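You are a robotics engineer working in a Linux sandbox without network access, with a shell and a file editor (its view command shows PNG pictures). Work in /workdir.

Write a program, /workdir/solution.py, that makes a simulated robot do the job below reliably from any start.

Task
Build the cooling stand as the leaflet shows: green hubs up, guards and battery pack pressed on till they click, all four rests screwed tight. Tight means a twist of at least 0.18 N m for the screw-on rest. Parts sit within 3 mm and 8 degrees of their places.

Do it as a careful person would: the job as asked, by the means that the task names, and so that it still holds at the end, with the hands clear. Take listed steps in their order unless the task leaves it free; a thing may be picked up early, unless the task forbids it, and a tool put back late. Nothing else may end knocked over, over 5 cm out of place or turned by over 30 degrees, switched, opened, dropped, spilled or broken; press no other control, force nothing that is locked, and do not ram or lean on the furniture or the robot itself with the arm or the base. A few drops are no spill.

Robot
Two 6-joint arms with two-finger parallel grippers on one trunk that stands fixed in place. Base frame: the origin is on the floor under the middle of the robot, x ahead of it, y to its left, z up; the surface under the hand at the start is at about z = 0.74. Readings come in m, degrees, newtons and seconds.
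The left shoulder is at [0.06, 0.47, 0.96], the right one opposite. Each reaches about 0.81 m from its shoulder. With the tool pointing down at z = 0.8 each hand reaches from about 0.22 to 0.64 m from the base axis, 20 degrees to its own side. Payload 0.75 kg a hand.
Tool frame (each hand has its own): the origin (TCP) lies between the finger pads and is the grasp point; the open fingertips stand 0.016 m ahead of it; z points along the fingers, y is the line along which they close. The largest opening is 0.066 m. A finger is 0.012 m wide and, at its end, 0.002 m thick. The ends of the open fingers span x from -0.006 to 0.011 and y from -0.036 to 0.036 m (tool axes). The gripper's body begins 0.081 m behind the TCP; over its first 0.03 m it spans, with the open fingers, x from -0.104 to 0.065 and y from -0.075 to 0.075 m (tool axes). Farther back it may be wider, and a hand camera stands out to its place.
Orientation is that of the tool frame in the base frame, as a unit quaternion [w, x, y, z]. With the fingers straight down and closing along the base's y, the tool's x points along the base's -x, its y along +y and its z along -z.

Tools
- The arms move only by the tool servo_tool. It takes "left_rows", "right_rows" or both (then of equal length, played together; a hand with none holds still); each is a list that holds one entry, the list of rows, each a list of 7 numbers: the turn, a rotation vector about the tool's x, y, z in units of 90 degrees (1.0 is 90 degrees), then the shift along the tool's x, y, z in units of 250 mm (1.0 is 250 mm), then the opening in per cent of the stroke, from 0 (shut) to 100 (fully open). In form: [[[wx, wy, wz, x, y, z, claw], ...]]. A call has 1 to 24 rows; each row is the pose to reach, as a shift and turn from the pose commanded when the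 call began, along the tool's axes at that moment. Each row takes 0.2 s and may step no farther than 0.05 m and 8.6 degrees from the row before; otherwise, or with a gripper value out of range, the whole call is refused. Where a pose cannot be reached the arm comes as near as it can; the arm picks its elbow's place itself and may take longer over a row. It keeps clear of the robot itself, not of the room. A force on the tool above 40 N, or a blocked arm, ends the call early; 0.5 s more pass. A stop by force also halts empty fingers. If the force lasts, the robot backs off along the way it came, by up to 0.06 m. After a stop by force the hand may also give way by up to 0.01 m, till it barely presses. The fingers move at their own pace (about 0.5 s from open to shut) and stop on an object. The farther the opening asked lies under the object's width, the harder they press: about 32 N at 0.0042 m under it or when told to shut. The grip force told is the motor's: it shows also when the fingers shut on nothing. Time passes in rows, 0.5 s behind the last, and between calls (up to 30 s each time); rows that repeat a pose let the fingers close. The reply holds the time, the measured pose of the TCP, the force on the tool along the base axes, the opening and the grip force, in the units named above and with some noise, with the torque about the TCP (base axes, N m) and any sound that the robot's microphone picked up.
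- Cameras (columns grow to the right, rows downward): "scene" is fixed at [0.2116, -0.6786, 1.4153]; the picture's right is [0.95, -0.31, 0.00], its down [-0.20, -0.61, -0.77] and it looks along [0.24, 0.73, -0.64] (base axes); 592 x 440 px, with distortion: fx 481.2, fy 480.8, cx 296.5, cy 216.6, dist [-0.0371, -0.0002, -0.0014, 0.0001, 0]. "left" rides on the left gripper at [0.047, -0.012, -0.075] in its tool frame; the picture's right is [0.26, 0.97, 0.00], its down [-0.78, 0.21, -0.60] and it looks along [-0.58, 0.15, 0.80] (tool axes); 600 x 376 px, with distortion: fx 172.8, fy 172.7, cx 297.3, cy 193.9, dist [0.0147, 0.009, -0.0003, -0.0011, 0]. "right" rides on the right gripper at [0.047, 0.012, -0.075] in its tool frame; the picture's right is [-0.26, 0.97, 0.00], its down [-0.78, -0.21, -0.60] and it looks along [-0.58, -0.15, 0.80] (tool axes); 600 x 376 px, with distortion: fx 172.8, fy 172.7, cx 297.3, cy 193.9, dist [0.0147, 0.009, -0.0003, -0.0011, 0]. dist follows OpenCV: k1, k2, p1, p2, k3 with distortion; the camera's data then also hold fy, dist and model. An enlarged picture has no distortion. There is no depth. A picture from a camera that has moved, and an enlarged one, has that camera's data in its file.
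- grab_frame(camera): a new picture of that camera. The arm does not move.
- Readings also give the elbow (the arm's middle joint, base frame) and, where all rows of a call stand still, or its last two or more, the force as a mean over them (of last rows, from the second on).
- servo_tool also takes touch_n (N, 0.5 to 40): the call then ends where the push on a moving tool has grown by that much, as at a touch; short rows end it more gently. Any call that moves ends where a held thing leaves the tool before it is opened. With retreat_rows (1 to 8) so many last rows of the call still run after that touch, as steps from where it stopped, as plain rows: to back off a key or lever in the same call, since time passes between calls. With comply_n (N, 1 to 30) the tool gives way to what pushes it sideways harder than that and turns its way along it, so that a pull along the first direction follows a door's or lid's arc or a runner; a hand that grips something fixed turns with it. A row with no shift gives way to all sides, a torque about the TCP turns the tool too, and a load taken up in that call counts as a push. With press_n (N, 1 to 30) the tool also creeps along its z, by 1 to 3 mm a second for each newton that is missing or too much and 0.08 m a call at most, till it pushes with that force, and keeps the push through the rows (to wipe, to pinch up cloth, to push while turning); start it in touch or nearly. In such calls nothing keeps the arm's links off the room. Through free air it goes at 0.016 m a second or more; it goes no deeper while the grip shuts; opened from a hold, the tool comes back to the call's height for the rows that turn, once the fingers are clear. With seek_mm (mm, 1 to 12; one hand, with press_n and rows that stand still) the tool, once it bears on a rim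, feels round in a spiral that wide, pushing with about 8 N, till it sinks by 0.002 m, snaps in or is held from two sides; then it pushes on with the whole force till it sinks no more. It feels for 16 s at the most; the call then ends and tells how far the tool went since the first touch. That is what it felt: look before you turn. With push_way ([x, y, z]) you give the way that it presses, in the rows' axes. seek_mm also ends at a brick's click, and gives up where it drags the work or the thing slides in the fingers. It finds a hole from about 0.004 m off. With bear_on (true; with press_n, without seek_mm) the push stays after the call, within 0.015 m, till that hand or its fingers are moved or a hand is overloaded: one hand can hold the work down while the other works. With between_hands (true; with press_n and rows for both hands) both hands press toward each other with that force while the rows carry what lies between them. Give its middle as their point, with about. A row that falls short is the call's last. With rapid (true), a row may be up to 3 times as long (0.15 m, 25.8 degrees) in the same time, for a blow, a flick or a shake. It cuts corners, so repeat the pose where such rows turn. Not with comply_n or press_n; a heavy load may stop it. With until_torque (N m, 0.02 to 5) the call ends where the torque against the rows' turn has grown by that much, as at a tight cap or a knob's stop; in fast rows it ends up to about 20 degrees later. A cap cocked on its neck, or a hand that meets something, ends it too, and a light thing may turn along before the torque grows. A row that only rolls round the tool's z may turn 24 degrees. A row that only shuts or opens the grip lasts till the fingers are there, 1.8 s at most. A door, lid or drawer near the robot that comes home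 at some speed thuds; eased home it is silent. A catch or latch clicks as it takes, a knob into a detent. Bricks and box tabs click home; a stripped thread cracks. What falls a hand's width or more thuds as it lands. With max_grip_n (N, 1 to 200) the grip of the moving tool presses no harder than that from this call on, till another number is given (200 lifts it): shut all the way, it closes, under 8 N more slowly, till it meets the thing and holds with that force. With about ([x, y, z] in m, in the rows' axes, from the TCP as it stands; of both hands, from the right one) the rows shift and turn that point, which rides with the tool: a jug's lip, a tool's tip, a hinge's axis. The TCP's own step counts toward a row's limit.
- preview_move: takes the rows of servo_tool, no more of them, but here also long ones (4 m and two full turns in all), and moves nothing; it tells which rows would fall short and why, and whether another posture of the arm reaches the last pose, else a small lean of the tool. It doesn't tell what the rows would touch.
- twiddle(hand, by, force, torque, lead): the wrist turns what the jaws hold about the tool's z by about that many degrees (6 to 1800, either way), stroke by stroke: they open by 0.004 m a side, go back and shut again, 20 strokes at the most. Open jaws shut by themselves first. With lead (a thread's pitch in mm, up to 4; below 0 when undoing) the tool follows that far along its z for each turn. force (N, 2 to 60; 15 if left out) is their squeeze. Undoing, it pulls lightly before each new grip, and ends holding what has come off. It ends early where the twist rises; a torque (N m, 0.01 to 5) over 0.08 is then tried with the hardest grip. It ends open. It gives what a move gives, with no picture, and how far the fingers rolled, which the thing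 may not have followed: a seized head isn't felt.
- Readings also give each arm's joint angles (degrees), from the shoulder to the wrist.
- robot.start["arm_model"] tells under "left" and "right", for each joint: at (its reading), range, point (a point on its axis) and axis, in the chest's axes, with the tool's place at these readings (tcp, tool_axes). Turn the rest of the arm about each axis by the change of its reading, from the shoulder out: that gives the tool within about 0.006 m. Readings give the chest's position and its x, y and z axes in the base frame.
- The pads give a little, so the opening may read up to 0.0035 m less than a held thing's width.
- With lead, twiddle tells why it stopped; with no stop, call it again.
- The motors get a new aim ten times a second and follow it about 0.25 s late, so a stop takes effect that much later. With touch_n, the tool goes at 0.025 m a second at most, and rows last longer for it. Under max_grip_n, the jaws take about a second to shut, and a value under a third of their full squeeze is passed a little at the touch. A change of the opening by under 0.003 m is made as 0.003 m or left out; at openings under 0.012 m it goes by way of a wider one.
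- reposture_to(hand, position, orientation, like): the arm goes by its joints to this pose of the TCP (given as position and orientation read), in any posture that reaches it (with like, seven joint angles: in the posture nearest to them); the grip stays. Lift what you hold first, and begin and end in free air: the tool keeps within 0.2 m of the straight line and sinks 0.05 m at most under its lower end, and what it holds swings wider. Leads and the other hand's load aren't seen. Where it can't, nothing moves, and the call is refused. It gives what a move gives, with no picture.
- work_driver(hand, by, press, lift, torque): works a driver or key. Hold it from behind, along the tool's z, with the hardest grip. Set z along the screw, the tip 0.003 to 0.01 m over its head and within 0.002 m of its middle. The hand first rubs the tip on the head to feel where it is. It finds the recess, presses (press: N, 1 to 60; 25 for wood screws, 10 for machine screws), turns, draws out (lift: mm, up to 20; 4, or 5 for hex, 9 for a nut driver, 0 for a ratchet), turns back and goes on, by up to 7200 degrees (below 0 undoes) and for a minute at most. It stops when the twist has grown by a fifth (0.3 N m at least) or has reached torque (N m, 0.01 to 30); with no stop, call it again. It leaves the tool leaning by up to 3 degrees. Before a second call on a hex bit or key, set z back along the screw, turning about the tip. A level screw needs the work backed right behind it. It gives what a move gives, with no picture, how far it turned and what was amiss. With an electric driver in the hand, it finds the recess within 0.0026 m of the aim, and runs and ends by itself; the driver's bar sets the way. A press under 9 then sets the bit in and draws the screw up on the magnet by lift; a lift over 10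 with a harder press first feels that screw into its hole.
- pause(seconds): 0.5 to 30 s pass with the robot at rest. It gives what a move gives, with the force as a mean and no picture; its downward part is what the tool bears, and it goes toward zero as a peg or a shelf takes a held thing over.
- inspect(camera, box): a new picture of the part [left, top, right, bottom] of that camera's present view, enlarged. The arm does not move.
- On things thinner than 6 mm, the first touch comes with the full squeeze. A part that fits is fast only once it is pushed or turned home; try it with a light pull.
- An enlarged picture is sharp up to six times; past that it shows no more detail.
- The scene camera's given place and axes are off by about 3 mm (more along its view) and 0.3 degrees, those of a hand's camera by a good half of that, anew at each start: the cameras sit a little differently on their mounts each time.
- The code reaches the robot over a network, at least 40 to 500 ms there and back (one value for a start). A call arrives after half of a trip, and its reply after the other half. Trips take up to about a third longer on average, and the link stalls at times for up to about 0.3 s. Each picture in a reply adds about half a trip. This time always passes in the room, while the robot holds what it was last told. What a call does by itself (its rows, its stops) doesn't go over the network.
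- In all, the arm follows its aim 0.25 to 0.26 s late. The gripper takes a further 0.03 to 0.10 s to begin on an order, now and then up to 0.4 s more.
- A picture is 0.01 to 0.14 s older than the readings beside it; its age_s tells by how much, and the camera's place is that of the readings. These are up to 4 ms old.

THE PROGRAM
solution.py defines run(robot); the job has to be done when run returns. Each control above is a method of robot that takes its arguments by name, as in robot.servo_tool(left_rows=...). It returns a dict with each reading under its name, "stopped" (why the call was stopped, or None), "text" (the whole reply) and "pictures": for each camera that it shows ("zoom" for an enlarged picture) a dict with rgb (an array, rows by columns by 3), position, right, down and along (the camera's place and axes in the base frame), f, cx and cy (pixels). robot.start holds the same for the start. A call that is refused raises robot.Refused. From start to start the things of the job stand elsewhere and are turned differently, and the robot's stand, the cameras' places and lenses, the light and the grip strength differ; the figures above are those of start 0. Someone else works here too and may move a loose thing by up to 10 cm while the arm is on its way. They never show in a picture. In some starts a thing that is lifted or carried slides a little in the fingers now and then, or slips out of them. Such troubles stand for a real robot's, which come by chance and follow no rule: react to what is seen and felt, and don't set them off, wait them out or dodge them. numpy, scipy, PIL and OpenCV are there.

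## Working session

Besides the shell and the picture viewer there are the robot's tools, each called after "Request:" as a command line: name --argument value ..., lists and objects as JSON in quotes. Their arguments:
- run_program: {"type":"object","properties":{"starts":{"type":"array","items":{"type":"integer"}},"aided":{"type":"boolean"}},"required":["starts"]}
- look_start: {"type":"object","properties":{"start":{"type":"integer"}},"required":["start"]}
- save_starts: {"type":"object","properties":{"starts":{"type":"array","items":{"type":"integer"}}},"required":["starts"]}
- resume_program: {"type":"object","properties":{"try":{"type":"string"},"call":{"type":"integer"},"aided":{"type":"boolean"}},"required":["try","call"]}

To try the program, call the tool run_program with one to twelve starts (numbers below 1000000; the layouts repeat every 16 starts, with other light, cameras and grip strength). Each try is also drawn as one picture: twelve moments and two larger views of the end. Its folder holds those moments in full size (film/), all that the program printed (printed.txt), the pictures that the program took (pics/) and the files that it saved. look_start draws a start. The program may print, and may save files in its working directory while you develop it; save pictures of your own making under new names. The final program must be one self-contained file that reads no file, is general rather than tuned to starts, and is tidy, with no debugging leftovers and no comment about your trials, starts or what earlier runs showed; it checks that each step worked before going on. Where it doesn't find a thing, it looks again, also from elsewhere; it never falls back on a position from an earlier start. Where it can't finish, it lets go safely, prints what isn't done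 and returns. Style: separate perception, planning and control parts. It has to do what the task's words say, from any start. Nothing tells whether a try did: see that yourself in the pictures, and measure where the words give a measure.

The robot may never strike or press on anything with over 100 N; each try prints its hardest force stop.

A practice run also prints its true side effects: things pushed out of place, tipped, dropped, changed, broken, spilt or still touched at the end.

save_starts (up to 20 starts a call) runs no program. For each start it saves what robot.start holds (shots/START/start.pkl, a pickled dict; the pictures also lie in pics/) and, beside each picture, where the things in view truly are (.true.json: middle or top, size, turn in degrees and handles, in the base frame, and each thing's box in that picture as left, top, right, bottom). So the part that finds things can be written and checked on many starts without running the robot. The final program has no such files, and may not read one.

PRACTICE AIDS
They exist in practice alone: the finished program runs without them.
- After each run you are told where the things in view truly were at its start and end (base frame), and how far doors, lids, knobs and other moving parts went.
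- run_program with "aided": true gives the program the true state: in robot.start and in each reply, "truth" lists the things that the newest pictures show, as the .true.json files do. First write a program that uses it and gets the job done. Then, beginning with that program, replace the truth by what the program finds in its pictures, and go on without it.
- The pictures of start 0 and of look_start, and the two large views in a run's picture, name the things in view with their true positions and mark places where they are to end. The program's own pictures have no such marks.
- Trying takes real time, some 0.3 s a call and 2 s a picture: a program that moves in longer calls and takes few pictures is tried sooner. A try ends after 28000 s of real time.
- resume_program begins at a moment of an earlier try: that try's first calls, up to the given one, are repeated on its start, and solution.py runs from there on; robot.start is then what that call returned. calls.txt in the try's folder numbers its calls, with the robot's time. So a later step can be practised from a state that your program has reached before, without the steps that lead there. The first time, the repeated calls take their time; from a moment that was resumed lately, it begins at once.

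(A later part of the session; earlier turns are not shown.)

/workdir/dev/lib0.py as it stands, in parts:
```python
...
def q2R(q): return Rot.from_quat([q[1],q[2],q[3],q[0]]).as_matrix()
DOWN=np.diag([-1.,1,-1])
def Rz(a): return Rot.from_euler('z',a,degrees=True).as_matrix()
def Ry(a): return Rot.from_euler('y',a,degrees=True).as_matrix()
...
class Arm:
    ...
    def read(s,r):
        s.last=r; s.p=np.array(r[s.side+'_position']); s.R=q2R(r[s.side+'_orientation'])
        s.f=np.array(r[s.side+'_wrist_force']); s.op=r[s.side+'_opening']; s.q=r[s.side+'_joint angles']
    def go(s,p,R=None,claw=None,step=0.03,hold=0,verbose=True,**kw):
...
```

```bash
cd /workdir; cat > dev/meas1.py <<'EOF'
import json,numpy as np,cv2
from scipy.spatial.transform import Rotation as Rot
D='runs/003_start0/pics/'
sets={'014':[(768-600,54),(1003-600,28),(998-600,237),(811-600,255)],'020':[(1427-1200,7),(1655-1200,94),(1562-1200,279),(1376-1200,226)],'026':[(159,503-377),(340,355-377),(449,558-377),(283,654-377)]}
out=[]
for k,pts in sets.items():
    c=json.load(open(D+k+'_zoom.json')); im=cv2.imread(D+k+'_zoom.png')
    K=np.array([[c['f'],0,c['cx']],[0,c['f'],c['cy']],[0,0,1]])
    X=np.array([[-25,25,0],[25,25,0],[25,-25,0],[-25,-25,0]],float)
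    ok,r,t=cv2.solvePnP(X,np.array(pts,float),K,None,flags=cv2.SOLVEPNP_IPPE)
    R=cv2.Rodrigues(r)[0]; Rc=np.array([c['right'],c['down'],c['along']]).T
    print(k,c['f'],t.ravel(),'normal',(Rc@R[:,2]).round(3),'pos',Rc@t.ravel()/1000+c['position'])
    H=K@np.c_[R[:,0],R[:,1],t]@np.array([[.1,0,-30],[0,-.1,30],[0,0,1]])
    w=cv2.warpPerspective(im,H,(600,600),flags=cv2.WARP_INVERSE_MAP|cv2.INTER_CUBIC)
    w=(255*(w/255.)**.6).astype(np.uint8)
    for i in range(0,600,50):
        cv2.line(w,(i,0),(i,8),(0,0,255));cv2.line(w,(0,i),(8,i),(0,0,255))
    out.append(w)
cv2.imwrite('pics/m.png',np.hstack(out))
EOF
python3 dev/meas1.py
```

```text
014 503.0 [  0.85285311 -34.50360258 120.42743788] normal [-0.002  0.029  0.999] pos [0.37233919 0.16277623 0.76267024]
020 503.0 [  3.03082263 -31.1620779  115.91417861] normal [-0.005  0.008  1.   ] pos [0.37953841 0.27062787 0.76802365]
026 503.0 [  3.52717355 -35.35467996 120.2143365 ] normal [-0.057 -0.061  0.996] pos [0.37195017 0.37826776 0.76103305]
```

View /workdir/pics/m.png

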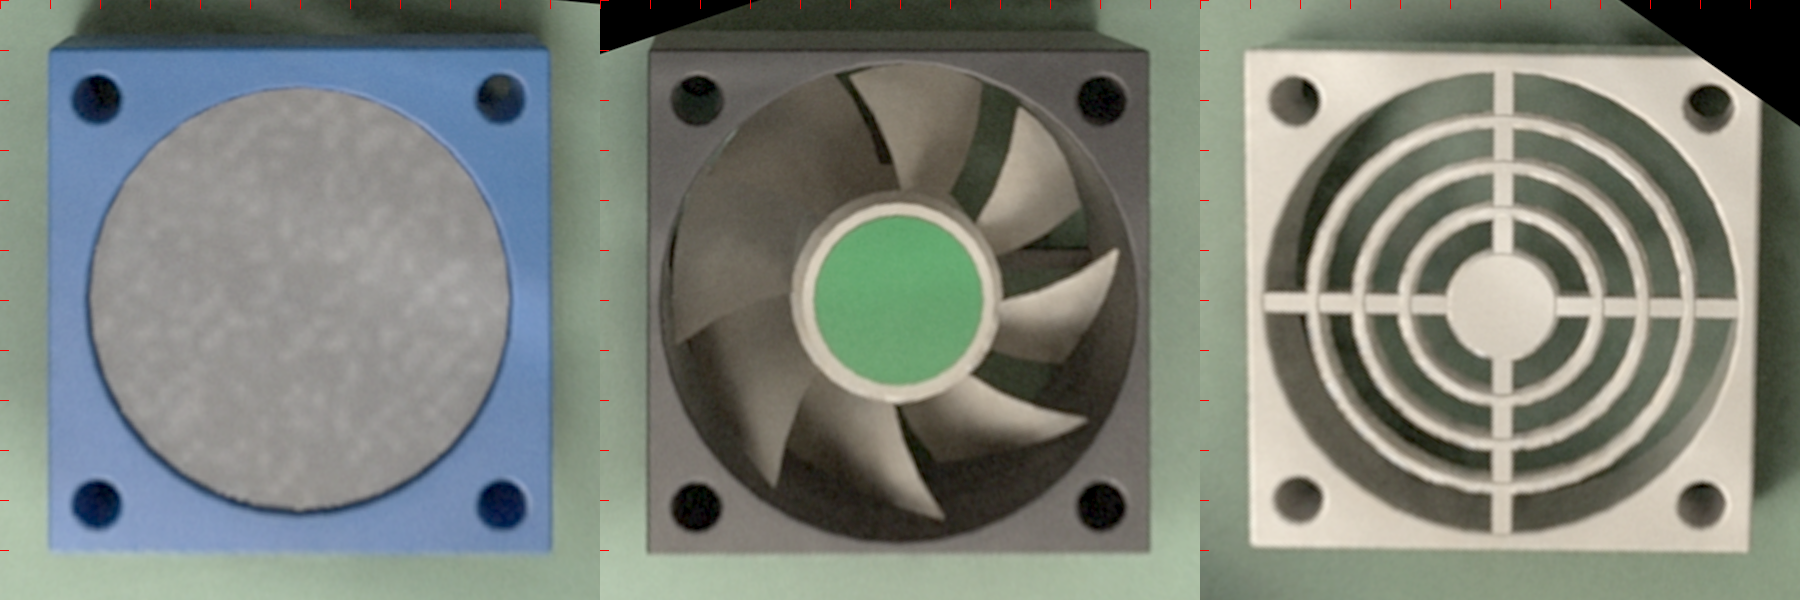

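```bash
cd /workdir; cat dev/lib0.py > solution.py; cat >> solution.py <<'EOF'
def run(robot):
    L=Arm(robot,'left'); R=Arm(robot,'right')
    c=np.array(robot.start['truth'][0]['centre'])
    rng=np.random.default_rng(1); log=[]
    def rec(A,tag,pic=None):
        log.append(dict(side=A.side,tag=tag,cp=A.cp.copy(),cR=A.cR.copy(),r={k:v for k,v in A.last.items() if k not in('truth','text')},pic=pic))
    def snap(A,tag,box=[100,30,500,281]):
        t=time.time(); r=robot.inspect(camera=A.side,box=box); print('pic %.1f'%(time.time()-t)); rec(A,tag,r['pictures']['zoom'])
    def rep(A,p,Rm):
        q=Rot.from_matrix(Rm).as_quat(); t=time.time()
        r=robot.reposture_to(hand=A.side,position=list(map(float,p)),orientation=[float(q[3]),float(q[0]),float(q[1]),float(q[2])])
        A.read(r); A.cp=np.array(p,float); A.cR=Rm; print('repost',r['clock'],time.time()-t,A.p-A.cp,r['stopped']); print(r['text'][:300])
    rep(R,[0.3,-0.35,1.0],DOWN); rep(L,[0.4,0.2,0.98],DOWN)
    for A,sg in((L,1),(R,-1)):
        poses=[([.44,.15,.93],0,0),([.49,.16,.88],0,0),([.53,.15,.85],0,0),([.54,.06,.85],25,0),([.50,.05,.87],20,-20),([.47,.14,.87],0,-40),([.47,.14,.87],0,30),([.40,.08,.92],10,-30),([.44,.15,.93],0,0)]
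        for p,lean,yaw in poses:
            p=np.array(p); p[1]*=sg
            if sg<0: p[1]+=0.03
            A.go(p,Rz(yaw*sg)@Ry(-lean)@DOWN); snap(A,'pose')
        base=np.array([.52,.15*sg,.86])
        A.go(base,DOWN); snap(A,'walk')
        for i in range(40):
            sc=[.001,.002,.004,.008][i%4]
            A.go(base+rng.normal(size=3)*sc if i%8==7 else A.cp+rng.normal(size=3)*sc,verbose=False,hold=i%2*2)
            if i%5==4: snap(A,'walk')
            else: rec(A,'walk')
        A.go([0.3,0.35*sg,1.0])
    pickle.dump(dict(log=log,start=robot.start),open('log.pkl','wb'))
EOF
```

```text
(no output)
```

Request:
run_program --starts '[0,1,2]' --aided true

```text
start 0: the program ran to its end; ended at 123 s after 140 calls; force stops 0; side effects: none; picture: runs/007_start0/film.png
truly, at the start (base frame, m): stand plate middle [0.526, 0.064, 0.784], turned -90.0 degrees; dust filter middle [0.374, 0.165, 0.756], turned -71.0 degrees; quiet case fan middle [0.381, 0.272, 0.759], turned 85.0 degrees; dust filter middle [0.367, -0.004, 0.756], turned 32.0 degrees; quiet case fan middle [0.449, 0.383, 0.759], turned -2.0 degrees; dust filter middle [0.361, -0.247, 0.756], turned 145.0 degrees; quiet case fan middle [0.569, 0.324, 0.759], turned 82.0 degrees; spacer post middle [0.398, 0.098, 0.771], turned 119.0 degrees; spacer post middle [0.378, -0.186, 0.771], turned -129.0 degrees; spacer post middle [0.624, -0.239, 0.771], turned -101.0 degrees; spacer post middle [0.423, -0.117, 0.771], turned 74.0 degrees; finger guard middle [0.372, 0.379, 0.756], turned 138.0 degrees; finger guard middle [0.497, 0.503, 0.744], turned 112.0 degrees; finger guard middle [0.64, 0.437, 0.755], turned -18.0 degrees; screw-on rest middle [0.464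, -0.24, 0.76], turned 28.0 degrees; screw-on rest middle [0.561, -0.309, 0.76], turned -27.0 degrees
truly, at the end (base frame, m): stand plate middle [0.526, 0.064, 0.784], turned -90.0 degrees; dust filter middle [0.374, 0.165, 0.756], turned -71.0 degrees; quiet case fan middle [0.381, 0.272, 0.759], turned 85.0 degrees; dust filter middle [0.367, -0.004, 0.756], turned 32.0 degrees; quiet case fan middle [0.449, 0.383, 0.759], turned -2.0 degrees; dust filter middle [0.361, -0.247, 0.756], turned 145.0 degrees; quiet case fan middle [0.569, 0.324, 0.759], turned 82.0 degrees; spacer post middle [0.398, 0.098, 0.771], turned 119.0 degrees; spacer post middle [0.378, -0.186, 0.771], turned -129.0 degrees; spacer post middle [0.624, -0.239, 0.771], turned -101.0 degrees; spacer post middle [0.423, -0.117, 0.771], turned 74.0 degrees; finger guard middle [0.372, 0.379, 0.756], turned 138.0 degrees; finger guard middle [0.497, 0.503, 0.744], turned 112.0 degrees; finger guard middle [0.64, 0.437, 0.755], turned -18.0 degrees; screw-on rest middle [0.464, -0.24, 0.76], turned 28.0 degrees; screw-on rest middle [0.561, -0.309, 0.76], turned -27.0 degrees
ft cmd [0.5  0.05 0.87] err [ -2.8   3.5 -24.2] [1.96 1.67 0.06] f [ 11.2 -12.7  -3.1] op 0.0659 t 9.8 stop None [] 1.0s
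pic 0.7
left cmd [0.47 0.14 0.87] err [ -1.9   2.2 -19.3] [1.53 1.52 0.34] f [ 9.6 -8.6 -3.3] op 0.0659 t 11.2 stop None [] 1.1s
pic 1.0
left cmd [0.47 0.14 0.87] err [ -3.8   2.8 -19.2] [ 1.42  1.8  -0.09] f [ 8.2 -7.3 -3.3] op 0.0659 t 13.7 stop None [] 1.9s
pic 0.6
left cmd [0.4  0.08 0.92] err [  0.1   1.5 -18.9] [1.8  1.69 0.32] f [ 8.5 -9.6 -0.6] op 0.0659 t 16.0 stop None [] 1.7s
pic 0.6
left cmd [0.44 0.15 0.93] err [ 0.6  2.9 -6.8] [ 0.57  0.34 -0.23] f [-7.1  6.8 -1.1] op 0.0659 t 17.5 stop None [] 1.1s
pic 1.1
left cmd [0.52 0.15 0.86] err [-3.1  2.2 -8.9] [0.57 0.8  0.34] f [-11.2   7.4  -0.1] op 0.0659 t 19.0 stop None [] 1.1s
pic 0.6
pic 0.5
pic 1.2
pic 1.0
pic 0.8
pic 0.5
pic 0.6
pic 0.5
pic 0.5
left cmd [0.3  0.35 1.  ] err [ 1.  -1.5 -5.9] [0.34 0.57 0.23] f [ 6.2 -3.5  1.2] op 0.0659 t 62.8 stop None [] 2.2s
right cmd [ 0.44 -0.12  0.93] err [-4.8 -2.8 -6.5] [-0.69  0.92  0.23] f [-7.3 -7.6 -2. ] op 0.0659 t 65.3 stop None [] 2.2s
pic 0.7
right cmd [ 0.49 -0.13  0.88] err [-6.5 -3.9 -9.3] [-0.92  1.26 -0.11] f [-8.9 -6.3  1.2] op 0.0659 t 66.6 stop None [] 1.0s
pic 0.6
right cmd [ 0.53 -0.12  0.85] err [-4.5 -2.5 -9.6] [-0.57  1.03 -0.11] f [-12.4  -9.6  -0.4] op 0.0659 t 67.7 stop None [] 0.8s
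pic 0.4
right cmd [ 0.54 -0.03  0.85] err [ -7.4  -1.1 -11.1] [-1.04  1.68  0.47] f [-10.  -11.9   1.8] op 0.0659 t 69.2 stop None [] 1.3s
pic 0.4
right cmd [ 0.5  -0.02  0.87] err [ -4.2  -5.8 -24.9] [-1.92  1.68 -0.28] f [ 9.7  9.9 -2.7] op 0.0659 t 70.5 stop None [] 0.9s
pic 0.6
right cmd [ 0.47 -0.11  0.87] err [ -3.2  -2.9 -21.4] [-1.57  1.62 -0.38] f [ 9.4  7.7 -3.7] op 0.0659 t 72.0 stop None [] 1.2s
pic 0.5
right cmd [ 0.47 -0.11  0.87] err [ -4.3  -3.3 -22.2] [-1.56  1.72  0.45] f [ 2.8  2.8 -4. ] op 0.0659 t 74.6 stop None [] 1.9s
pic 1.0
right cmd [ 0.4  -0.05  0.92] err [ -1.6  -1.5 -20.4] [-1.77  1.46  0.01] f [ 8.9 11.5 -1.1] op 0.0659 t 76.9 stop None [] 1.6s
pic 0.5
right cmd [ 0.44 -0.12  0.93] err [-1.3 -3.4 -9.8] [-1.15  0.8   0.23] f [-6.5 -5.7 -1.7] op 0.0659 t 78.3 stop None [] 1.0s
pic 0.5
right cmd [ 0.52 -0.15  0.86] err [-1.7 -7.  -9.6] [-0.8   1.03 -0.23] f [-11.   -7.7   0. ] op 0.0659 t 79.8 stop None [] 1.0s
pic 0.7
pic 0.5
pic 0.5
pic 0.5
pic 0.5
pic 0.5
pic 0.9
pic 0.6
pic 0.6
right cmd [ 0.3  -0.35  1.  ] err [ 1.3  0.  -7.7] [-0.34  0.57  0.11] f [5.2 3.9 0.7] op 0.0659 t 123.4 stop None [] 2.2s

start 1: the program ran to its end; ended at 157 s after 140 calls; force stops 0; side effects: none; picture: runs/007_start1/film.png
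truly, at the start (base frame, m): stand plate middle [0.525, 0.05, 0.784], turned -90.0 degrees; dust filter middle [0.578, 0.314, 0.756], turned 148.0 degrees; quiet case fan middle [0.371, 0.346, 0.759], turned -10.0 degrees; dust filter middle [0.38, 0.05, 0.756], turned -90.0 degrees; quiet case fan middle [0.495, 0.279, 0.759], turned -69.0 degrees; dust filter middle [0.38, -0.045, 0.756], turned -90.0 degrees; quiet case fan middle [0.572, 0.454, 0.758], turned -180.0 degrees; spacer post middle [0.676, -0.257, 0.759], turned 96.0 degrees; spacer post middle [0.52, -0.254, 0.771], turned 101.0 degrees; spacer post middle [0.457, -0.193, 0.771], turned 124.0 degrees; spacer post middle [0.381, -0.265, 0.771], turned -28.0 degrees; finger guard middle [0.36, 0.419, 0.756], turned -84.0 degrees; finger guard middle [0.473, 0.365, 0.756], turned -12.0 degrees; finger guard middle [0.353, 0.498, 0.744], turned 21.0 degrees; screw-on rest middle [0.361, -0.124, 0.76], turned -100.0 degrees; screw-on rest middle [0.519, -0.164, 0.76], turned -40.0 degrees
truly, at the end (base frame, m): stand plate middle [0.525, 0.05, 0.784], turned -90.0 degrees; dust filter middle [0.578, 0.314, 0.756], turned 148.0 degrees; quiet case fan middle [0.371, 0.346, 0.759], turned -10.0 degrees; dust filter middle [0.38, 0.05, 0.756], turned -90.0 degrees; quiet case fan middle [0.495, 0.279, 0.759], turned -69.0 degrees; dust filter middle [0.38, -0.045, 0.756], turned -90.0 degrees; quiet case fan middle [0.572, 0.454, 0.758], turned -180.0 degrees; spacer post middle [0.676, -0.257, 0.759], turned 96.0 degrees; spacer post middle [0.52, -0.254, 0.771], turned 101.0 degrees; spacer post middle [0.457, -0.193, 0.771], turned 124.0 degrees; spacer post middle [0.381, -0.265, 0.771],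 turned -28.0 degrees; finger guard middle [0.36, 0.419, 0.756], turned -84.0 degrees; finger guard middle [0.473, 0.365, 0.756], turned -12.0 degrees; finger guard middle [0.353, 0.498, 0.744], turned 21.0 degrees; screw-on rest middle [0.361, -0.124, 0.76], turned -100.0 degrees; screw-on rest middle [0.519, -0.164, 0.76], turned -40.0 degrees
eft cmd [0.5  0.05 0.87] err [ -1.1   4.1 -23.1] [1.84 1.46 0.51] f [ 11.3 -12.6  -2.3] op 0.066 t 12.1 stop None [] 1.5s
pic 1.3
left cmd [0.47 0.14 0.87] err [ -1.9   2.7 -18.1] [1.2  1.27 0.23] f [11.  -8.9 -2.6] op 0.066 t 14.1 stop None [] 1.4s
pic 0.9
left cmd [0.47 0.14 0.87] err [ -4.2   4.2 -18.3] [ 1.64  1.86 -0.2 ] f [-1.7  1.6 -3.9] op 0.066 t 17.2 stop None [] 2.1s
pic 1.3
left cmd [0.4  0.08 0.92] err [ -2.    2.5 -17.7] [1.54 1.52 0.08] f [ 7.9 -9.5 -1. ] op 0.066 t 20.0 stop None [] 1.7s
pic 1.0
left cmd [0.44 0.15 0.93] err [-1.8  0.4 -6.1] [ 0.8   0.46 -0.46] f [-7.3  7.2 -2.2] op 0.066 t 22.0 stop None [] 1.2s
pic 0.8
left cmd [0.52 0.15 0.86] err [-0.6  2.1 -7.9] [0.8  0.69 0.11] f [-11.4   8.8  -0.6] op 0.066 t 24.0 stop None [] 1.4s
pic 0.9
pic 0.9
pic 0.8
pic 0.8
pic 1.1
pic 0.8
pic 0.7
pic 0.8
pic 0.8
left cmd [0.3  0.35 1.  ] err [ 1.  -5.5 -6.3] [ 0.34  0.8  -0.  ] f [ 5.  -3.5  1.1] op 0.066 t 79.1 stop None [] 2.5s
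right cmd [ 0.44 -0.12  0.93] err [-0.2 -5.3 -9.4] [-0.8   0.69  0.11] f [-10.1  -7.9  -3.4] op 0.066 t 81.9 stop None [] 2.0s
pic 1.0
right cmd [ 0.49 -0.13  0.88] err [-4.1 -5.2 -8.7] [-1.03  1.15 -0.34] f [-10.4  -8.7   1.2] op 0.066 t 83.8 stop None [] 1.1s
pic 0.7
right cmd [ 0.53 -0.12  0.85] err [ -3.8  -2.4 -11.2] [-0.8   0.92 -0.23] f [-13.8 -10.   -1.4] op 0.066 t 85.5 stop None [] 1.0s
pic 0.6
right cmd [ 0.54 -0.03  0.85] err [ -7.   -1.2 -11.9] [-1.04  1.57  0.47] f [-12.2 -12.9   0.9] op 0.066 t 87.5 stop None [] 1.3s
pic 0.8
right cmd [ 0.5  -0.02  0.87] err [ -3.5  -2.5 -27.1] [-1.93  1.54 -0.04] f [10.8 11.8 -2.8] op 0.066 t 89.4 stop None [] 1.2s
pic 0.8
right cmd [ 0.47 -0.11  0.87] err [ -1.5  -2.9 -21.2] [-1.23  1.38 -0.38] f [12.6 10.  -1.6] op 0.066 t 91.5 stop None [] 1.3s
pic 0.8
right cmd [ 0.47 -0.11  0.87] err [ -4.6  -4.8 -21.3] [-1.83  2.03  0.2 ] f [ 6.7  5.8 -3.1] op 0.066 t 94.6 stop None [] 2.0s
pic 1.0
right cmd [ 0.4  -0.05  0.92] err [ -2.4  -4.1 -18.4] [-1.8   1.34 -0.59] f [ 9.1 12.6 -0.4] op 0.066 t 97.4 stop None [] 1.9s
pic 0.7
right cmd [ 0.44 -0.12  0.93] err [-2.2 -4.2 -7.1] [-1.03  0.57 -0.  ] f [-10.2  -8.9  -1.8] op 0.066 t 99.4 stop None [] 1.2s
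pic 0.7
right cmd [ 0.52 -0.15  0.86] err [-4.7 -2.3 -7.6] [-1.03  0.92 -0.34] f [-12.3  -8.5  -0.3] op 0.066 t 101.4 stop None [] 1.5s
pic 0.7
pic 0.7
pic 0.7
pic 0.7
pic 0.8
pic 0.8
pic 1.2
pic 0.8
pic 0.9
right cmd [ 0.3  -0.35  1.  ] err [ 1.3  3.4 -6.6] [-0.46  0.57  0.  ] f [6.4 3.7 0.1] op 0.066 t 157.2 stop None [] 2.3s

start 2: the program ran to its end; ended at 149 s after 140 calls; force stops 0; side effects: none; picture: runs/007_start2/film.png
truly, at the start (base frame, m): stand plate middle [0.525, 0.05, 0.784], turned -90.0 degrees; dust filter middle [0.374, 0.181, 0.756], turned 84.0 degrees; quiet case fan middle [0.409, 0.329, 0.759], turned 172.0 degrees; dust filter middle [0.364, 0.073, 0.756], turned -170.0 degrees; quiet case fan middle [0.528, 0.473, 0.754], turned 81.0 degrees; dust filter middle [0.403, -0.012, 0.756], turned 108.0 degrees; quiet case fan middle [0.605, 0.281, 0.759], turned 120.0 degrees; spacer post middle [0.467, -0.317, 0.771], turned -63.0 degrees; spacer post middle [0.542, -0.285, 0.771], turned 78.0 degrees; spacer post middle [0.431, -0.14, 0.771], turned -53.0 degrees; spacer post middle [0.65, -0.277, 0.759], turned 174.0 degrees; finger guard middle [0.368, 0.448, 0.756], turned 110.0 degrees; finger guard middle [0.419, 0.257, 0.756], turned 168.0 degrees; finger guard middle [0.718, 0.386, 0.744], turned 4.0 degrees; screw-on rest middle [0.6, -0.273, 0.76], turned 96.0 degrees; screw-on rest middle [0.573, -0.347, 0.76], turned -98.0 degrees
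truly, at the end (base frame, m): stand plate middle [0.525, 0.05, 0.784], turned -90.0 degrees; dust filter middle [0.374, 0.181, 0.756], turned 84.0 degrees; quiet case fan middle [0.409, 0.329, 0.759], turned 172.0 degrees; dust filter middle [0.364, 0.073, 0.756], turned -170.0 degrees; quiet case fan middle [0.528, 0.473, 0.754], turned 81.0 degrees; dust filter middle [0.403, -0.012, 0.756], turned 108.0 degrees; quiet case fan middle [0.605, 0.281, 0.759], turned 120.0 degrees; spacer post middle [0.467, -0.317, 0.771], turned -63.0 degrees; spacer post middle [0.542, -0.285, 0.771], turned 78.0 degrees; spacer post middle [0.431, -0.14, 0.771], turned -53.0 degrees; spacer post middle [0.65, -0.277, 0.759], turned 174.0 degrees; finger guard middle [0.368, 0.448, 0.756], turned 110.0 degrees; finger guard middle [0.419, 0.257, 0.756], turned 168.0 degrees; finger guard middle [0.718, 0.386, 0.744], turned 4.0 degrees; screw-on rest middle [0.6, -0.273, 0.76], turned 96.0 degrees; screw-on rest middle [0.573, -0.347, 0.76], turned -98.0 degrees
md [0.5  0.05 0.87] err [ -2.8   4.3 -24.8] [1.69 1.71 0.24] f [ 12.6 -12.8  -1.6] op 0.0661 t 11.3 stop None [] 1.3s
pic 1.1
left cmd [0.47 0.14 0.87] err [ -2.1   2.1 -20.4] [1.13 1.42 0.23] f [11.1 -8.8 -3.5] op 0.0661 t 13.2 stop None [] 1.3s
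pic 0.7
left cmd [0.47 0.14 0.87] err [ -3.2   2.8 -19.9] [ 1.22  1.63 -0.2 ] f [ 3.6 -4.1 -4.3] op 0.0661 t 16.1 stop None [] 2.0s
pic 0.7
left cmd [0.4  0.08 0.92] err [ -1.9   2.2 -19.7] [1.91 1.66 0.33] f [  9.2 -10.7  -0.7] op 0.0661 t 18.8 stop None [] 2.4s
pic 0.7
left cmd [0.44 0.15 0.93] err [-1.9  3.4 -7.6] [ 0.8   0.46 -0.34] f [-8.4  6.8 -1.7] op 0.0661 t 20.8 stop None [] 1.3s
pic 0.8
left cmd [0.52 0.15 0.86] err [-4.   3.2 -8.8] [0.69 1.03 0.23] f [-12.2   8.3  -1.1] op 0.0661 t 22.7 stop None [] 1.3s
pic 0.9
pic 1.2
pic 1.2
pic 1.2
pic 1.1
pic 1.2
pic 0.7
pic 0.6
pic 0.7
left cmd [0.3  0.35 1.  ] err [ 2.4 -1.6 -5.3] [0.34 0.8  0.11] f [ 6.1 -3.4  0.4] op 0.0661 t 75.4 stop None [] 2.4s
right cmd [ 0.44 -0.12  0.93] err [-2.8 -3.6 -7.4] [-0.57  0.57  0.11] f [-7.6 -7.7 -1.5] op 0.0661 t 78.2 stop None [] 2.4s
pic 0.6
right cmd [ 0.49 -0.13  0.88] err [-5.1 -3.3 -8. ] [-0.92  1.03 -0.11] f [-9.1 -7.4 -0.1] op 0.0661 t 79.9 stop None [] 1.1s
pic 0.5
right cmd [ 0.53 -0.12  0.85] err [-3.5 -3.  -9.1] [-0.69  0.8  -0.11] f [-12.4  -9.8  -0.9] op 0.0661 t 81.4 stop None [] 1.0s
pic 0.9
right cmd [ 0.54 -0.03  0.85] err [ -7.1  -2.4 -11. ] [-0.72  1.57  0.07] f [-11.1 -11.8   0.9] op 0.0661 t 83.3 stop None [] 1.3s
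pic 0.6
right cmd [ 0.5  -0.02  0.87] err [ -2.6  -4.8 -27.2] [-1.9   1.56 -0.28] f [12.9 15.5 -1.3] op 0.0661 t 85.0 stop None [] 1.2s
pic 0.7
right cmd [ 0.47 -0.11  0.87] err [ -1.8  -2.2 -21.7] [-1.19  1.27 -0.01] f [11.4  9.7 -2.4] op 0.0661 t 86.9 stop None [] 1.4s
pic 1.0
right cmd [ 0.47 -0.11  0.87] err [ -3.7  -4.1 -20. ] [-1.64  1.86  0.31] f [-2.4 -2.1 -3.3] op 0.0661 t 89.8 stop None [] 2.1s
pic 0.7
right cmd [ 0.4  -0.05  0.92] err [ -2.7  -2.  -20.2] [-1.73  1.47 -0.43] f [ 9.2 12.2 -1.1] op 0.0661 t 92.5 stop None [] 1.8s
pic 0.9
right cmd [ 0.44 -0.12  0.93] err [-1.4 -2.9 -7.6] [-0.92  0.69  0.46] f [-9.2 -8.6 -3.5] op 0.0661 t 94.6 stop None [] 1.3s
pic 0.6
right cmd [ 0.52 -0.15  0.86] err [-3.9 -4.3 -8.3] [-0.92  1.03 -0.23] f [-11.4  -8.6   0.4] op 0.0661 t 96.5 stop None [] 1.3s
pic 0.6
pic 0.6
pic 0.7
pic 0.6
pic 0.7
pic 0.8
pic 0.9
pic 0.7
pic 0.8
right cmd [ 0.3  -0.35  1.  ] err [ 1.9  1.7 -4.7] [-0.34  0.57  0.11] f [5.2 3.7 0.8] op 0.0661 t 149.4 stop None [] 2.5s
```

```bash
cd /workdir; ls -la --time-style=full-iso runs/007*/log.pkl; head -40 runs/007_start1/printed.txt | cut -c1-250
```

```text
-rw-r--r-- 1 agent agent 26712097 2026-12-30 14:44:18.599632763 +0000 runs/007_start0/log.pkl
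-rw-r--r-- 1 agent agent 26712081 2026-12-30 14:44:42.451633903 +0000 runs/007_start1/log.pkl
-rw-r--r-- 1 agent agent 26712089 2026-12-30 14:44:40.567633813 +0000 runs/007_start2/log.pkl
repost 1.8 1.4927349090576172 [ 0.0003  0.0009 -0.0042] None
clock: 1.8
left_position: [0.3155, 0.275, 1.087]
left_orientation: [-0.004, 0.001, 1.0, 0.004]
left_wrist_force: [1.9, -1.3, 1.9]
left_torque: [0.12, 0.14, -0.01]
left_opening: 0.066
left_grip_force: 0.1
left_joint angles: [37.4, -6.6, 0.0, 92.4, -0.1, 95.0, 37.2]
left_elbow: [0.08, 0.455, 1.265]
ri
repost 3.2 1.0127737522125244 [-0.0029  0.004  -0.0061] None
clock: 3.2
left_position: [0.3971, 0.204, 0.9739]
left_orientation: [-0.008, 0.001, 1.0, 0.007]
left_wrist_force: [-5.7, 4.5, -0.6]
left_torque: [0.17, 0.16, -0.01]
left_opening: 0.066
left_grip_force: 0.1
left_joint angles: [38.3, 15.9, 0.0, 85.4, -0.1, 79.9, 38.2]
left_elbow: [0.1691, 0.3839, 1.23
left cmd [0.44 0.15 0.93] err [-2.4  7.9 -8.1] [ 1.03  1.03 -0.23] f [-7.3  6.5 -0.5] op 0.066 t 4.6 stop None [] 1.0s
pic 0.8
left cmd [0.49 0.16 0.88] err [-4.9  3.4 -7.6] [0.92 1.15 0.  ] f [-8.6  6.2 -0.2] op 0.066 t 6.4 stop None [] 1.4s
pic 1.0
left cmd [0.53 0.15 0.85] err [-4.9  3.2 -8.9] [0.57 0.8  0.11] f [-12.2   7.4  -0.5] op 0.066 t 8.2 stop None [] 1.0s
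pic 0.8
left cmd [0.54 0.06 0.85] err [-4.9  2.5 -9.1] [ 0.86  1.68 -0.16] f [-9.   9.8  1.5] op 0.066 t 10.2 stop None [] 1.2s
pic 0.8
left cmd [0.5  0.05 0.87] err [ -1.1   4.1 -23.1] [1.84 1.46 0.51] f [ 11.3 -12.6  -2.3] op 0.066 t 12.1 stop None [] 1.5s
pic 1.3
left cmd [0.47 0.14 0.87] err [ -1.9   2.7 -18.1] [1.2  1.27 0.23] f [11.  -8.9 -2.6] op 0.066 t 14.1 stop None [] 1.4s
pic 0.9
left cmd [0.47 0.14 0.87] err [ -4.2   4.2 -18.3] [ 1.64  1.86 -0.2 ] f [-1.7  1.6 -3.9] op 0.066 t 17.2 stop None [] 2.1s
pic 1.3
left cmd [0.4  0.08 0.92] err [ -2.    2.5 -17.7] [1.54 1.52 0.08] f [ 7.9 -9.5 -1. ] op 0.066 t 20.0 stop None [] 1.7s
pic 1.0
left cmd [0.44 0.15 0.93] err [-1.8  0.4 -6.1] [ 0.8   0.46 -0.46] f [-7.3  7.2 -2.2] op 0.066 t 22.0 stop None [] 1.2s
pic 0.8
left cmd [0.52 0.15 0.86] err [-0.6  2.1 -7.9] [0.8  0.69 0.11] f [-11.4   8.8  -0.6] op 0.066 t 24.0 stop None [] 1.4s
```

```bash
cd /workdir; cat > dev/kin0.py <<'EOF'
import pickle,numpy as np
from scipy.spatial.transform import Rotation as Rot
from lib0 import q2R,Rz,Ry,Rx,DOWN
UP=np.hypot(.3,.06); BEND=np.degrees(np.arctan2(.06,.3)); FORE=.3; HAND=.2
def fk(side,q):
    s=1 if side=='left' else -1
    A=Rz(-s*q[0]); sh=np.array([.06,.47*s,.96])
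    el=sh+A@Ry(q[1])@[.06,0,.3]
    F=A@Ry(q[1]+q[2]); w=el+F@[0,0,FORE]
    T=F@Rz(-s*q[3])@Ry(q[4])@Rz(-s*q[5])
    return w+T[:,2]*HAND,T
def ik(side,p,R):
    s=1 if side=='left' else -1
    w=p-R[:,2]*HAND-[.06,.47*s,.96]
    az=np.degrees(np.arctan2(w[1],w[0])); r=np.hypot(w[0],w[1]); d=np.linalg.norm(w)
    e=np.degrees(np.arccos(np.clip((d*d-UP**2-FORE**2)/(2*UP*FORE),-1,1)))
    u=np.degrees(np.arctan2(r,w[2])-np.arctan2(FORE*np.sin(np.radians(e)),UP+FORE*np.cos(np.radians(e))))
    q1=u-BEND; q2=e+BEND
    M=(Rz(az)@Ry(q1+q2)).T@R
    a,b,c=Rot.from_matrix(M).as_euler('ZYZ',degrees=True)
    return np.array([-s*az,q1,q2,-s*a,b,-s*c])
def jac(side,q):
    p,R=fk(side,q); J=np.zeros((6,6))
    for i in range(6):
        d=np.zeros(6); d[i]=1e-3
        p2,R2=fk(side,q+d); J[:3,i]=(p2-p)/np.radians(1e-3); J[3:,i]=Rot.from_matrix(R2@R.T).as_rotvec()/np.radians(1e-3)
    return J
if __name__=='__main__':
  np.set_printoptions(precision=2,suppress=True,linewidth=200)
  D=pickle.load(open('../runs/007_start1/log.pkl','rb'))
  off={'left':np.array([-0.0029,0.004,-0.0061]),'right':np.array([0.0003,0.0009,-0.0042])}
  prev=None
  for e in D['log'][:50]:
    sd=e['side']; r=e['r']; q=np.delete(r[sd+'_joint angles'],2); p,R=fk(sd,q)
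    pm=np.array(r[sd+'_position']); Rm=q2R(r[sd+'_orientation'])
    qi=ik(sd,pm,Rm); qc=ik(sd,e['cp'],e['cR'])
    tau=jac(sd,q).T@np.r_[r[sd+'_wrist_force'],r[sd+'_torque']]
    print(((p-pm)*1000).round(1),'dq',(q-prev if prev is not None else q),'qc-q',qc-qi,'tau',tau); prev=q
EOF
cd dev; python3 kin0.py
```

```text
[ 0.3 -0.1 -0.2] dq [39.6 30.2 72.8 -0.1 78.4 39.4] qc-q [ 0.47  0.02 -1.62  0.14  0.15  0.67] tau [-0.18  0.91  3.05 -0.12  2.24  0.  ]
[ 0.7 -0.   0. ] dq [-3.8 10.1 -8.1  0.  -2.  -3.6] qc-q [-0.04 -0.25 -1.05  0.07 -0.16 -0.06] tau [-0.03  1.33  3.29 -0.    2.41  0.03]
[ 0.1 -0.6 -0. ] dq [ -1.5  11.3 -15.1   0.1   3.4  -1.5] qc-q [-0.02  0.24 -2.19  0.02  0.97 -0.14] tau [0.4  1.74 3.59 0.15 2.61 0.03]
[ 0.  -0.3 -0.3] dq [ 11.7   2.1  -0.8 -19.2 -17.1  17.9] qc-q [ 0.03 -0.53 -0.28 -0.89 -0.81  0.71] tau [-1.07  0.87  3.01  0.11  2.73  0.03]
[ 0.7  0.  -0.7] dq [  0.4  -6.    9.2   8.6  -3.6 -21.3] qc-q [ 0.09 -2.41  0.44  0.33 -0.44 -0.45] tau [ 0.78 -0.36 -3.63 -0.04 -2.96  0.01]
[-0.4 -0.1 -1.3] dq [ -7.6  -5.9   8.3  10.5  14.8 -31.9] qc-q [ 0.05 -1.85 -0.23  0.14  0.34 -0.22] tau [ 0.06 -0.42 -3.66 -0.07 -3.08 -0.03]
[ 0.1 -0.6 -0.2] dq [ 0.  -0.2  0.2  0.1  0.4 69.5] qc-q [ 0.03 -1.83 -0.32  0.12 -0.32  0.2 ] tau [-0.07  1.98  1.46 -0.14  0.13 -0.02]
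[ 0.3 -0.2 -0.9] dq [ 11.4 -11.3  10.5  -3.7  -8.7 -47. ] qc-q [ 0.08 -1.79 -0.27 -0.2  -0.09  0.05] tau [ 0.1   0.03 -3.   -0.01 -2.19  0.04]
[ 0.1  0.1 -0.8] dq [-9.9  0.5 -5.5  3.4 13.  18.4] qc-q [-0.23 -0.57 -0.24  0.32 -0.06  0.16] tau [-0.33  1.23  3.09 -0.24  1.8  -0.06]
[-0.  -0.1 -0.5] dq [ -5.5  19.  -20.5   0.    1.7  -5. ] qc-q [ 0.05 -0.96  0.28  0.27 -0.35 -0.12] tau [-0.43  1.63  3.59 -0.15  2.61  0.01]
[-0.  -0.1 -0.2] dq [ 0.   0.1 -0.2  0.   0.1 -0.1] qc-q [-0.04 -1.14  0.53  0.27 -0.41 -0.09] tau [ 0.24 -1.88 -2.31  0.04 -1.28  0.02]
[ 0.2 -0.7 -0.4] dq [ 0.   0.   1.4  0.1 -0.5  0. ] qc-q [-0.05 -2.01  0.64  0.28 -0.63 -0.1 ] tau [-0.33 -0.55 -3.1  -0.15 -2.62 -0.  ]
[-0.3 -0.2 -1. ] dq [ 0.  -0.7  2.   0.  -0.7 -0.1] qc-q [-0.1  -2.3   0.35  0.21 -0.56 -0.15] tau [ 0.52 -0.64 -3.98  0.13 -3.39  0.02]
[ 0.4 -0.1 -1.1] dq [-0.2  0.  -0.4  0.   0.4 -0.2] qc-q [-0.15 -1.94 -0.78  0.31  0.14 -0.1 ] tau [ 0.11  2.23  0.95 -0.01 -0.37  0.01]
[ 0.5 -0.1 -0.5] dq [ 0.  -0.1  0.   0.   0.   0. ] qc-q [-0.06 -2.01 -0.48  0.22 -0.03  0.01] tau [-0.32  1.75  0.53 -0.16 -0.49 -0.01]
[ 0.3  0.  -0.5] dq [ 0.   0.  -0.1  0.   0.   0. ] qc-q [-0.16 -1.79 -0.67  0.28  0.04 -0.11] tau [-0.25  2.13  1.28 -0.15  0.06 -0.03]
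[ 0.4 -0.  -0.6] dq [ 0.  -0.1  0.4  0.  -0.2  0. ] qc-q [ 0.13 -2.2  -0.11  0.22 -0.2   0.2 ] tau [-0.2  -0.46 -3.77 -0.12 -3.27  0.01]
[ 0.4 -0.3 -0.3] dq [-0.4 -0.3  0.2  0.  -0.1 -0.4] qc-q [-0.13 -2.42  0.22  0.21 -0.15 -0.06] tau [ 0.11  0.29 -2.41  0.02 -2.53  0.02]
[-0.4 -0.4 -1. ] dq [ 0.1 -0.2  0.5  0.   0.   0. ] qc-q [ 0.13 -2.5   0.41  0.24 -0.42  0.2 ] tau [-0.43 -0.84 -4.04 -0.21 -3.34 -0.01]
[ 0.1 -0.1 -0.5] dq [ 0.  -0.5  0.5  0.  -0.1  0. ] qc-q [ 0.1  -2.33  0.35  0.24 -0.53  0.28] tau [ 0.5  -0.91 -4.09  0.12 -3.34  0.  ]
[ 0.4 -0.  -0.4] dq [ 0.   0.8 -3.7  0.   1.4  0. ] qc-q [-0.06 -0.4  -0.82  0.28  0.2   0.12] tau [-0.16  1.13  3.49 -0.09  2.73 -0.04]
[-0.4 -0.3 -1.2] dq [-1.2  3.6 -7.7  0.   4.2 -1. ] qc-q [-0.12 -0.74 -0.18  0.2  -0.03 -0.25] tau [-0.12  1.94  3.91 -0.09  3.07  0.01]
[-0.4 -0.2 -1.3] dq [ 0.   0.1 -0.2  0.   0.1  0. ] qc-q [ 0.05 -0.7  -0.24  0.2  -0.   -0.09] tau [0.24 2.29 3.94 0.07 2.89 0.02]
[ 0.4  0.2 -0.5] dq [ 0.   0.2 -0.4  0.   0.1  0. ] qc-q [ 0.16 -0.32 -0.87  0.2   0.24  0.15] tau [-0.58  1.79  3.73 -0.24  2.98 -0.05]
[ 0.1 -0.6  0. ] dq [ 0.5  0.5 -0.9  0.   0.3  0.2] qc-q [ 0.08 -0.21 -1.17  0.2   0.42  0.29] tau [-0.27  1.86  3.92 -0.12  3.18 -0.01]
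[ 0.2 -0.5 -0.5] dq [ 1.2 -1.4  8.5  0.  -5.5  1.1] qc-q [-0.04 -2.49  0.28  0.28 -0.21  0.24] tau [ 0.1  -0.98 -4.13 -0.01 -3.48 -0.04]
[ 0.2 -0.5 -0.7] dq [0. 0. 0. 0. 0. 0.] qc-q [-0.15 -2.5   0.27  0.28 -0.19  0.14] tau [ 0.23 -1.28 -4.01  0.05 -3.26 -0.02]
[ 0.4 -0.5  0.1] dq [ 0.  -0.9  1.7  0.  -0.8  0. ] qc-q [-0.17 -2.26 -0.13  0.22 -0.12  0.13] tau [ 0.3  -0.99 -4.15  0.08 -3.45 -0.01]
[-0.1 -0.4  0. ] dq [ 0.   0.  -2.3  0.   1.4  0. ] qc-q [-0.02 -1.03 -0.87  0.3   0.3   0.27] tau [0.3  2.12 2.83 0.08 1.61 0.  ]
[ 0.2 -0.  -0.3] dq [ 0.8  1.1 -2.7  0.   1.   1. ] qc-q [ 0.01 -0.18 -1.33  0.16  0.56  0.21] tau [-0.13  1.8   3.59 -0.05  2.66  0.03]
[ 0.2 -0.  -0.9] dq [ 0.   0.3 -0.3  0.   0.   0. ] qc-q [-0.04 -0.34 -1.    0.23  0.47  0.16] tau [0.31 1.62 3.78 0.08 2.94 0.  ]
[ 0.  -0.  -1.2] dq [ 0.   0.   0.6  0.  -0.2  0. ] qc-q [ 0.07 -0.99 -0.13  0.22 -0.16  0.27] tau [-0.46 -1.52 -2.19 -0.2  -1.33 -0.04]
[ 0.3  0.2 -0.9] dq [ 0.   0.   1.1  0.  -1.2  0. ] qc-q [-0.27 -1.03  0.08  0.22 -0.33 -0.08] tau [-0.12 -1.57 -2.05 -0.06 -1.14  0.01]
[ 0.1 -0.3 -0.4] dq [-1.5 -2.3  5.   0.  -1.5 -1.3] qc-q [-0.22 -2.13 -0.42  0.24  0.04 -0.39] tau [ 0.66 -1.14 -4.43  0.18 -3.57  0.  ]
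[ 0.2 -0.1 -0.4] dq [ 0.  -0.2  0.2  0.   0.   0. ] qc-q [-0.26 -2.26 -0.06  0.24 -0.19 -0.31] tau [ 0.29 -0.61 -3.96  0.11 -3.38  0.02]
[ 0.3 -0.1 -1. ] dq [ 0.   0.  -0.2  0.1  0.  -0.1] qc-q [-0.28 -1.35 -0.89  0.08  0.1  -0.3 ] tau [-0.05  1.39  1.66 -0.13  0.85  0.03]
[ 0.4 -0.2 -0.9] dq [ 0.   0.  -0.3  0.   0.2  0. ] qc-q [-0.1  -1.41 -1.1   0.08  0.38 -0.12] tau [-0.53  1.68  1.81 -0.27  0.74  0.01]
[ 0.4  0.1 -1. ] dq [ 0.9  1.9 -3.7  0.1  0.7  0.8] qc-q [-0.07 -0.36 -1.16  0.11  0.46  0.14] tau [0.43 1.61 3.65 0.08 2.71 0.  ]
[ 0.7 -0.  -0.1] dq [ 0.   0.1 -0.3  0.   0.1  0. ] qc-q [-0.18 -0.39 -1.04  0.11  0.37  0.03] tau [ 0.    1.55  3.52 -0.09  2.63 -0.02]
[ 0.3 -0.3 -0.9] dq [ 0.   0.1 -0.1  0.   0.1  0. ] qc-q [-0.19 -0.69 -0.57  0.04  0.12  0.03] tau [0.45 0.   0.61 0.07 0.6  0.  ]
[ 0.5 -0.  -0. ] dq [-0.3  0.4 -1.   0.   0.6 -0.1] qc-q [-0.21 -0.42 -0.97  0.04  0.24 -0.22] tau [ 0.01  2.11  4.01 -0.06  2.89 -0.03]
[ 0.1 -0.6 -1. ] dq [-0.3 -2.   8.2  0.  -4.6 -0.5] qc-q [-0.14 -1.95 -0.95  0.07  0.36 -0.16] tau [ 0.18 -0.63 -4.08 -0.01 -3.38 -0.03]
[ 0.6 -0.2 -0.3] dq [-0.1 -0.1  0.   0.   0.   0. ] qc-q [-0.11 -1.89 -0.75  0.07  0.1  -0.02] tau [-0.11  1.09 -0.2  -0.11 -0.68 -0.02]
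[ 0.5 -0.3 -0.5] dq [ 0.   0.  -0.4  0.   0.1  0. ] qc-q [-0.01 -1.79 -0.84  0.04  0.24  0.09] tau [0.17 1.88 1.29 0.02 0.12 0.  ]
[ 0.1 -0.1 -0.7] dq [-0.1 -0.4  0.   0.   0.3 -0.1] qc-q [-0.08 -2.11 -0.37 -0.02  0.42  0.04] tau [ 0.05 -0.26 -3.55 -0.07 -3.36 -0.02]
[ 0.5  0.2 -0.8] dq [ 0.1  0.8 -2.   0.   0.1  0.1] qc-q [ 0.2  -0.47 -0.65 -0.04  0.04  0.32] tau [-0.21  1.27  3.41 -0.18  2.52 -0.03]
[ 0.6  0.2 -0.6] dq [ 0.   0.5 -0.9  0.   0.4  0. ] qc-q [ 0.1  -0.51 -0.53 -0.04 -0.04  0.23] tau [ 0.42  1.07  3.25  0.12  2.48 -0.01]
[ 0.6  0.2 -0.2] dq [ 0.   0.  -0.1  0.   0.1  0. ] qc-q [ 0.12 -0.53 -0.81 -0.04  0.26  0.24] tau [ 0.38  1.2   3.13  0.08  2.28 -0.01]
[0.6 0.2 0. ] dq [0. 0. 0. 0. 0. 0.] qc-q [ 0.1  -0.33 -0.67 -0.04 -0.08  0.23] tau [-0.18  0.01  1.73 -0.14  1.69 -0.02]
[ 0.  -0.5 -0.3] dq [ 0.7  0.1 -5.6  0.   5.7  0.6] qc-q [ 0.33 -0.34 -1.42  0.    0.37  0.45] tau [-0.01  1.6   3.3  -0.1   2.43 -0.05]
```

```bash
cd /workdir/dev; cat > plot.py <<'EOF'
import numpy as np,cv2
def scatter(sets,w=400,h=300,title=''):
    im=np.full((h,w,3),255,np.uint8)
    X=np.concatenate([s[0] for s in sets]);Y=np.concatenate([s[1] for s in sets])
    x0,x1,y0,y1=X.min(),X.max()+1e-9,Y.min(),Y.max()+1e-9
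    f=lambda x,y:(int(20+(x-x0)/(x1-x0)*(w-40)),int(h-20-(y-y0)/(y1-y0)*(h-40)))
    cv2.line(im,f(x0,0),f(x1,0),(200,200,200));cv2.line(im,f(0,y0),f(0,y1),(200,200,200))
    cols=[(255,0,0),(0,0,255),(0,160,0),(0,160,200),(200,0,200),(0,0,0),(200,200,0),(100,100,100)]
    for i,s in enumerate(sets):
        for x,y in zip(*s[:2]): cv2.circle(im,f(x,y),2,cols[i%8],-1)
    cv2.putText(im,f'{title} x[{x0:.3g},{x1:.3g}] y[{y0:.3g},{y1:.3g}]',(3,12),0,.4,(0,0,0))
    return im
def grid(ims,n):
    while len(ims)%n: ims=ims+[np.zeros_like(ims[0])]
    return np.vstack([np.hstack(ims[i:i+n]) for i in range(0,len(ims),n)])
EOF
cat > fr1.py <<'EOF'
from kin0 import *
from plot import *
from scipy.optimize import least_squares
np.set_printoptions(precision=2,suppress=True,linewidth=200)
S=[]
for st in (0,1,2):
  D=pickle.load(open(f'../runs/007_start{st}/log.pkl','rb'))
  for sd in ('left','right'):
    E=[e for e in D['log'] if e['side']==sd]
    Q=[]
    for e in E:
        r=e['r']; q=np.delete(r[sd+'_joint angles'],2); pm=np.array(r[sd+'_position'])
        Q.append(q)
    Q=np.array(Q); dq=np.diff(Q,axis=0)
    def err(x):
        return np.array([ik(sd,e['cp']+x[:3]/1000,Rot.from_rotvec(np.radians(x[3:6])).as_matrix()@e['cR']) for e in E])[1:]-Q[1:]
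    def res(x):
        return ((err(x)-np.sign(dq)*x[6:])*(abs(dq)>.15)).ravel()
    s=least_squares(res,np.zeros(12),loss='soft_l1',f_scale=.2)
    print(st,sd,s.x, 'rms',np.sqrt((res(s.x).reshape(-1,6)**2).sum(0)/(abs(dq)>.15).sum(0)))
    S.append((dq,err(s.x)))
cv2.imwrite('../pics/m.png',grid([scatter([(np.arcsinh(d[:,j]*3),e[:,j]) for d,e in S],title=f'j{j}') for j in range(6)],3))
EOF
python3 fr1.py
```

```text
0 left [ -3.28   2.44 -15.01   1.09   1.14  -0.11   0.02   0.95   0.49   0.05   0.25   0.16] rms [0.16 0.21 0.56 0.11 0.34 0.16]
0 right [ -2.42  -3.   -15.38  -1.16   1.15   0.2   -0.01   0.91   0.29   0.11   0.14   0.14] rms [0.16 0.28 0.56 0.26 0.28 0.17]
1 left [ -3.06   2.32 -14.64   1.13   1.25  -0.17   0.07   0.89   0.45   0.25   0.26   0.2 ] rms [0.1  0.28 0.54 0.34 0.32 0.15]
1 right [ -2.69  -3.65 -15.59  -1.42   1.22   0.05  -0.04   0.88   0.4    0.08   0.17   0.18] rms [0.12 0.19 0.31 0.31 0.24 0.15]
2 left [ -2.81   2.75 -15.29   1.19   1.39  -0.07   0.02   0.97   0.43   0.06   0.21   0.18] rms [0.09 0.19 0.34 0.23 0.21 0.11]
2 right [ -2.9   -3.33 -15.55  -1.26   1.23   0.19   0.02   0.95   0.44   0.06   0.21   0.17] rms [0.13 0.21 0.43 0.31 0.28 0.19]
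```

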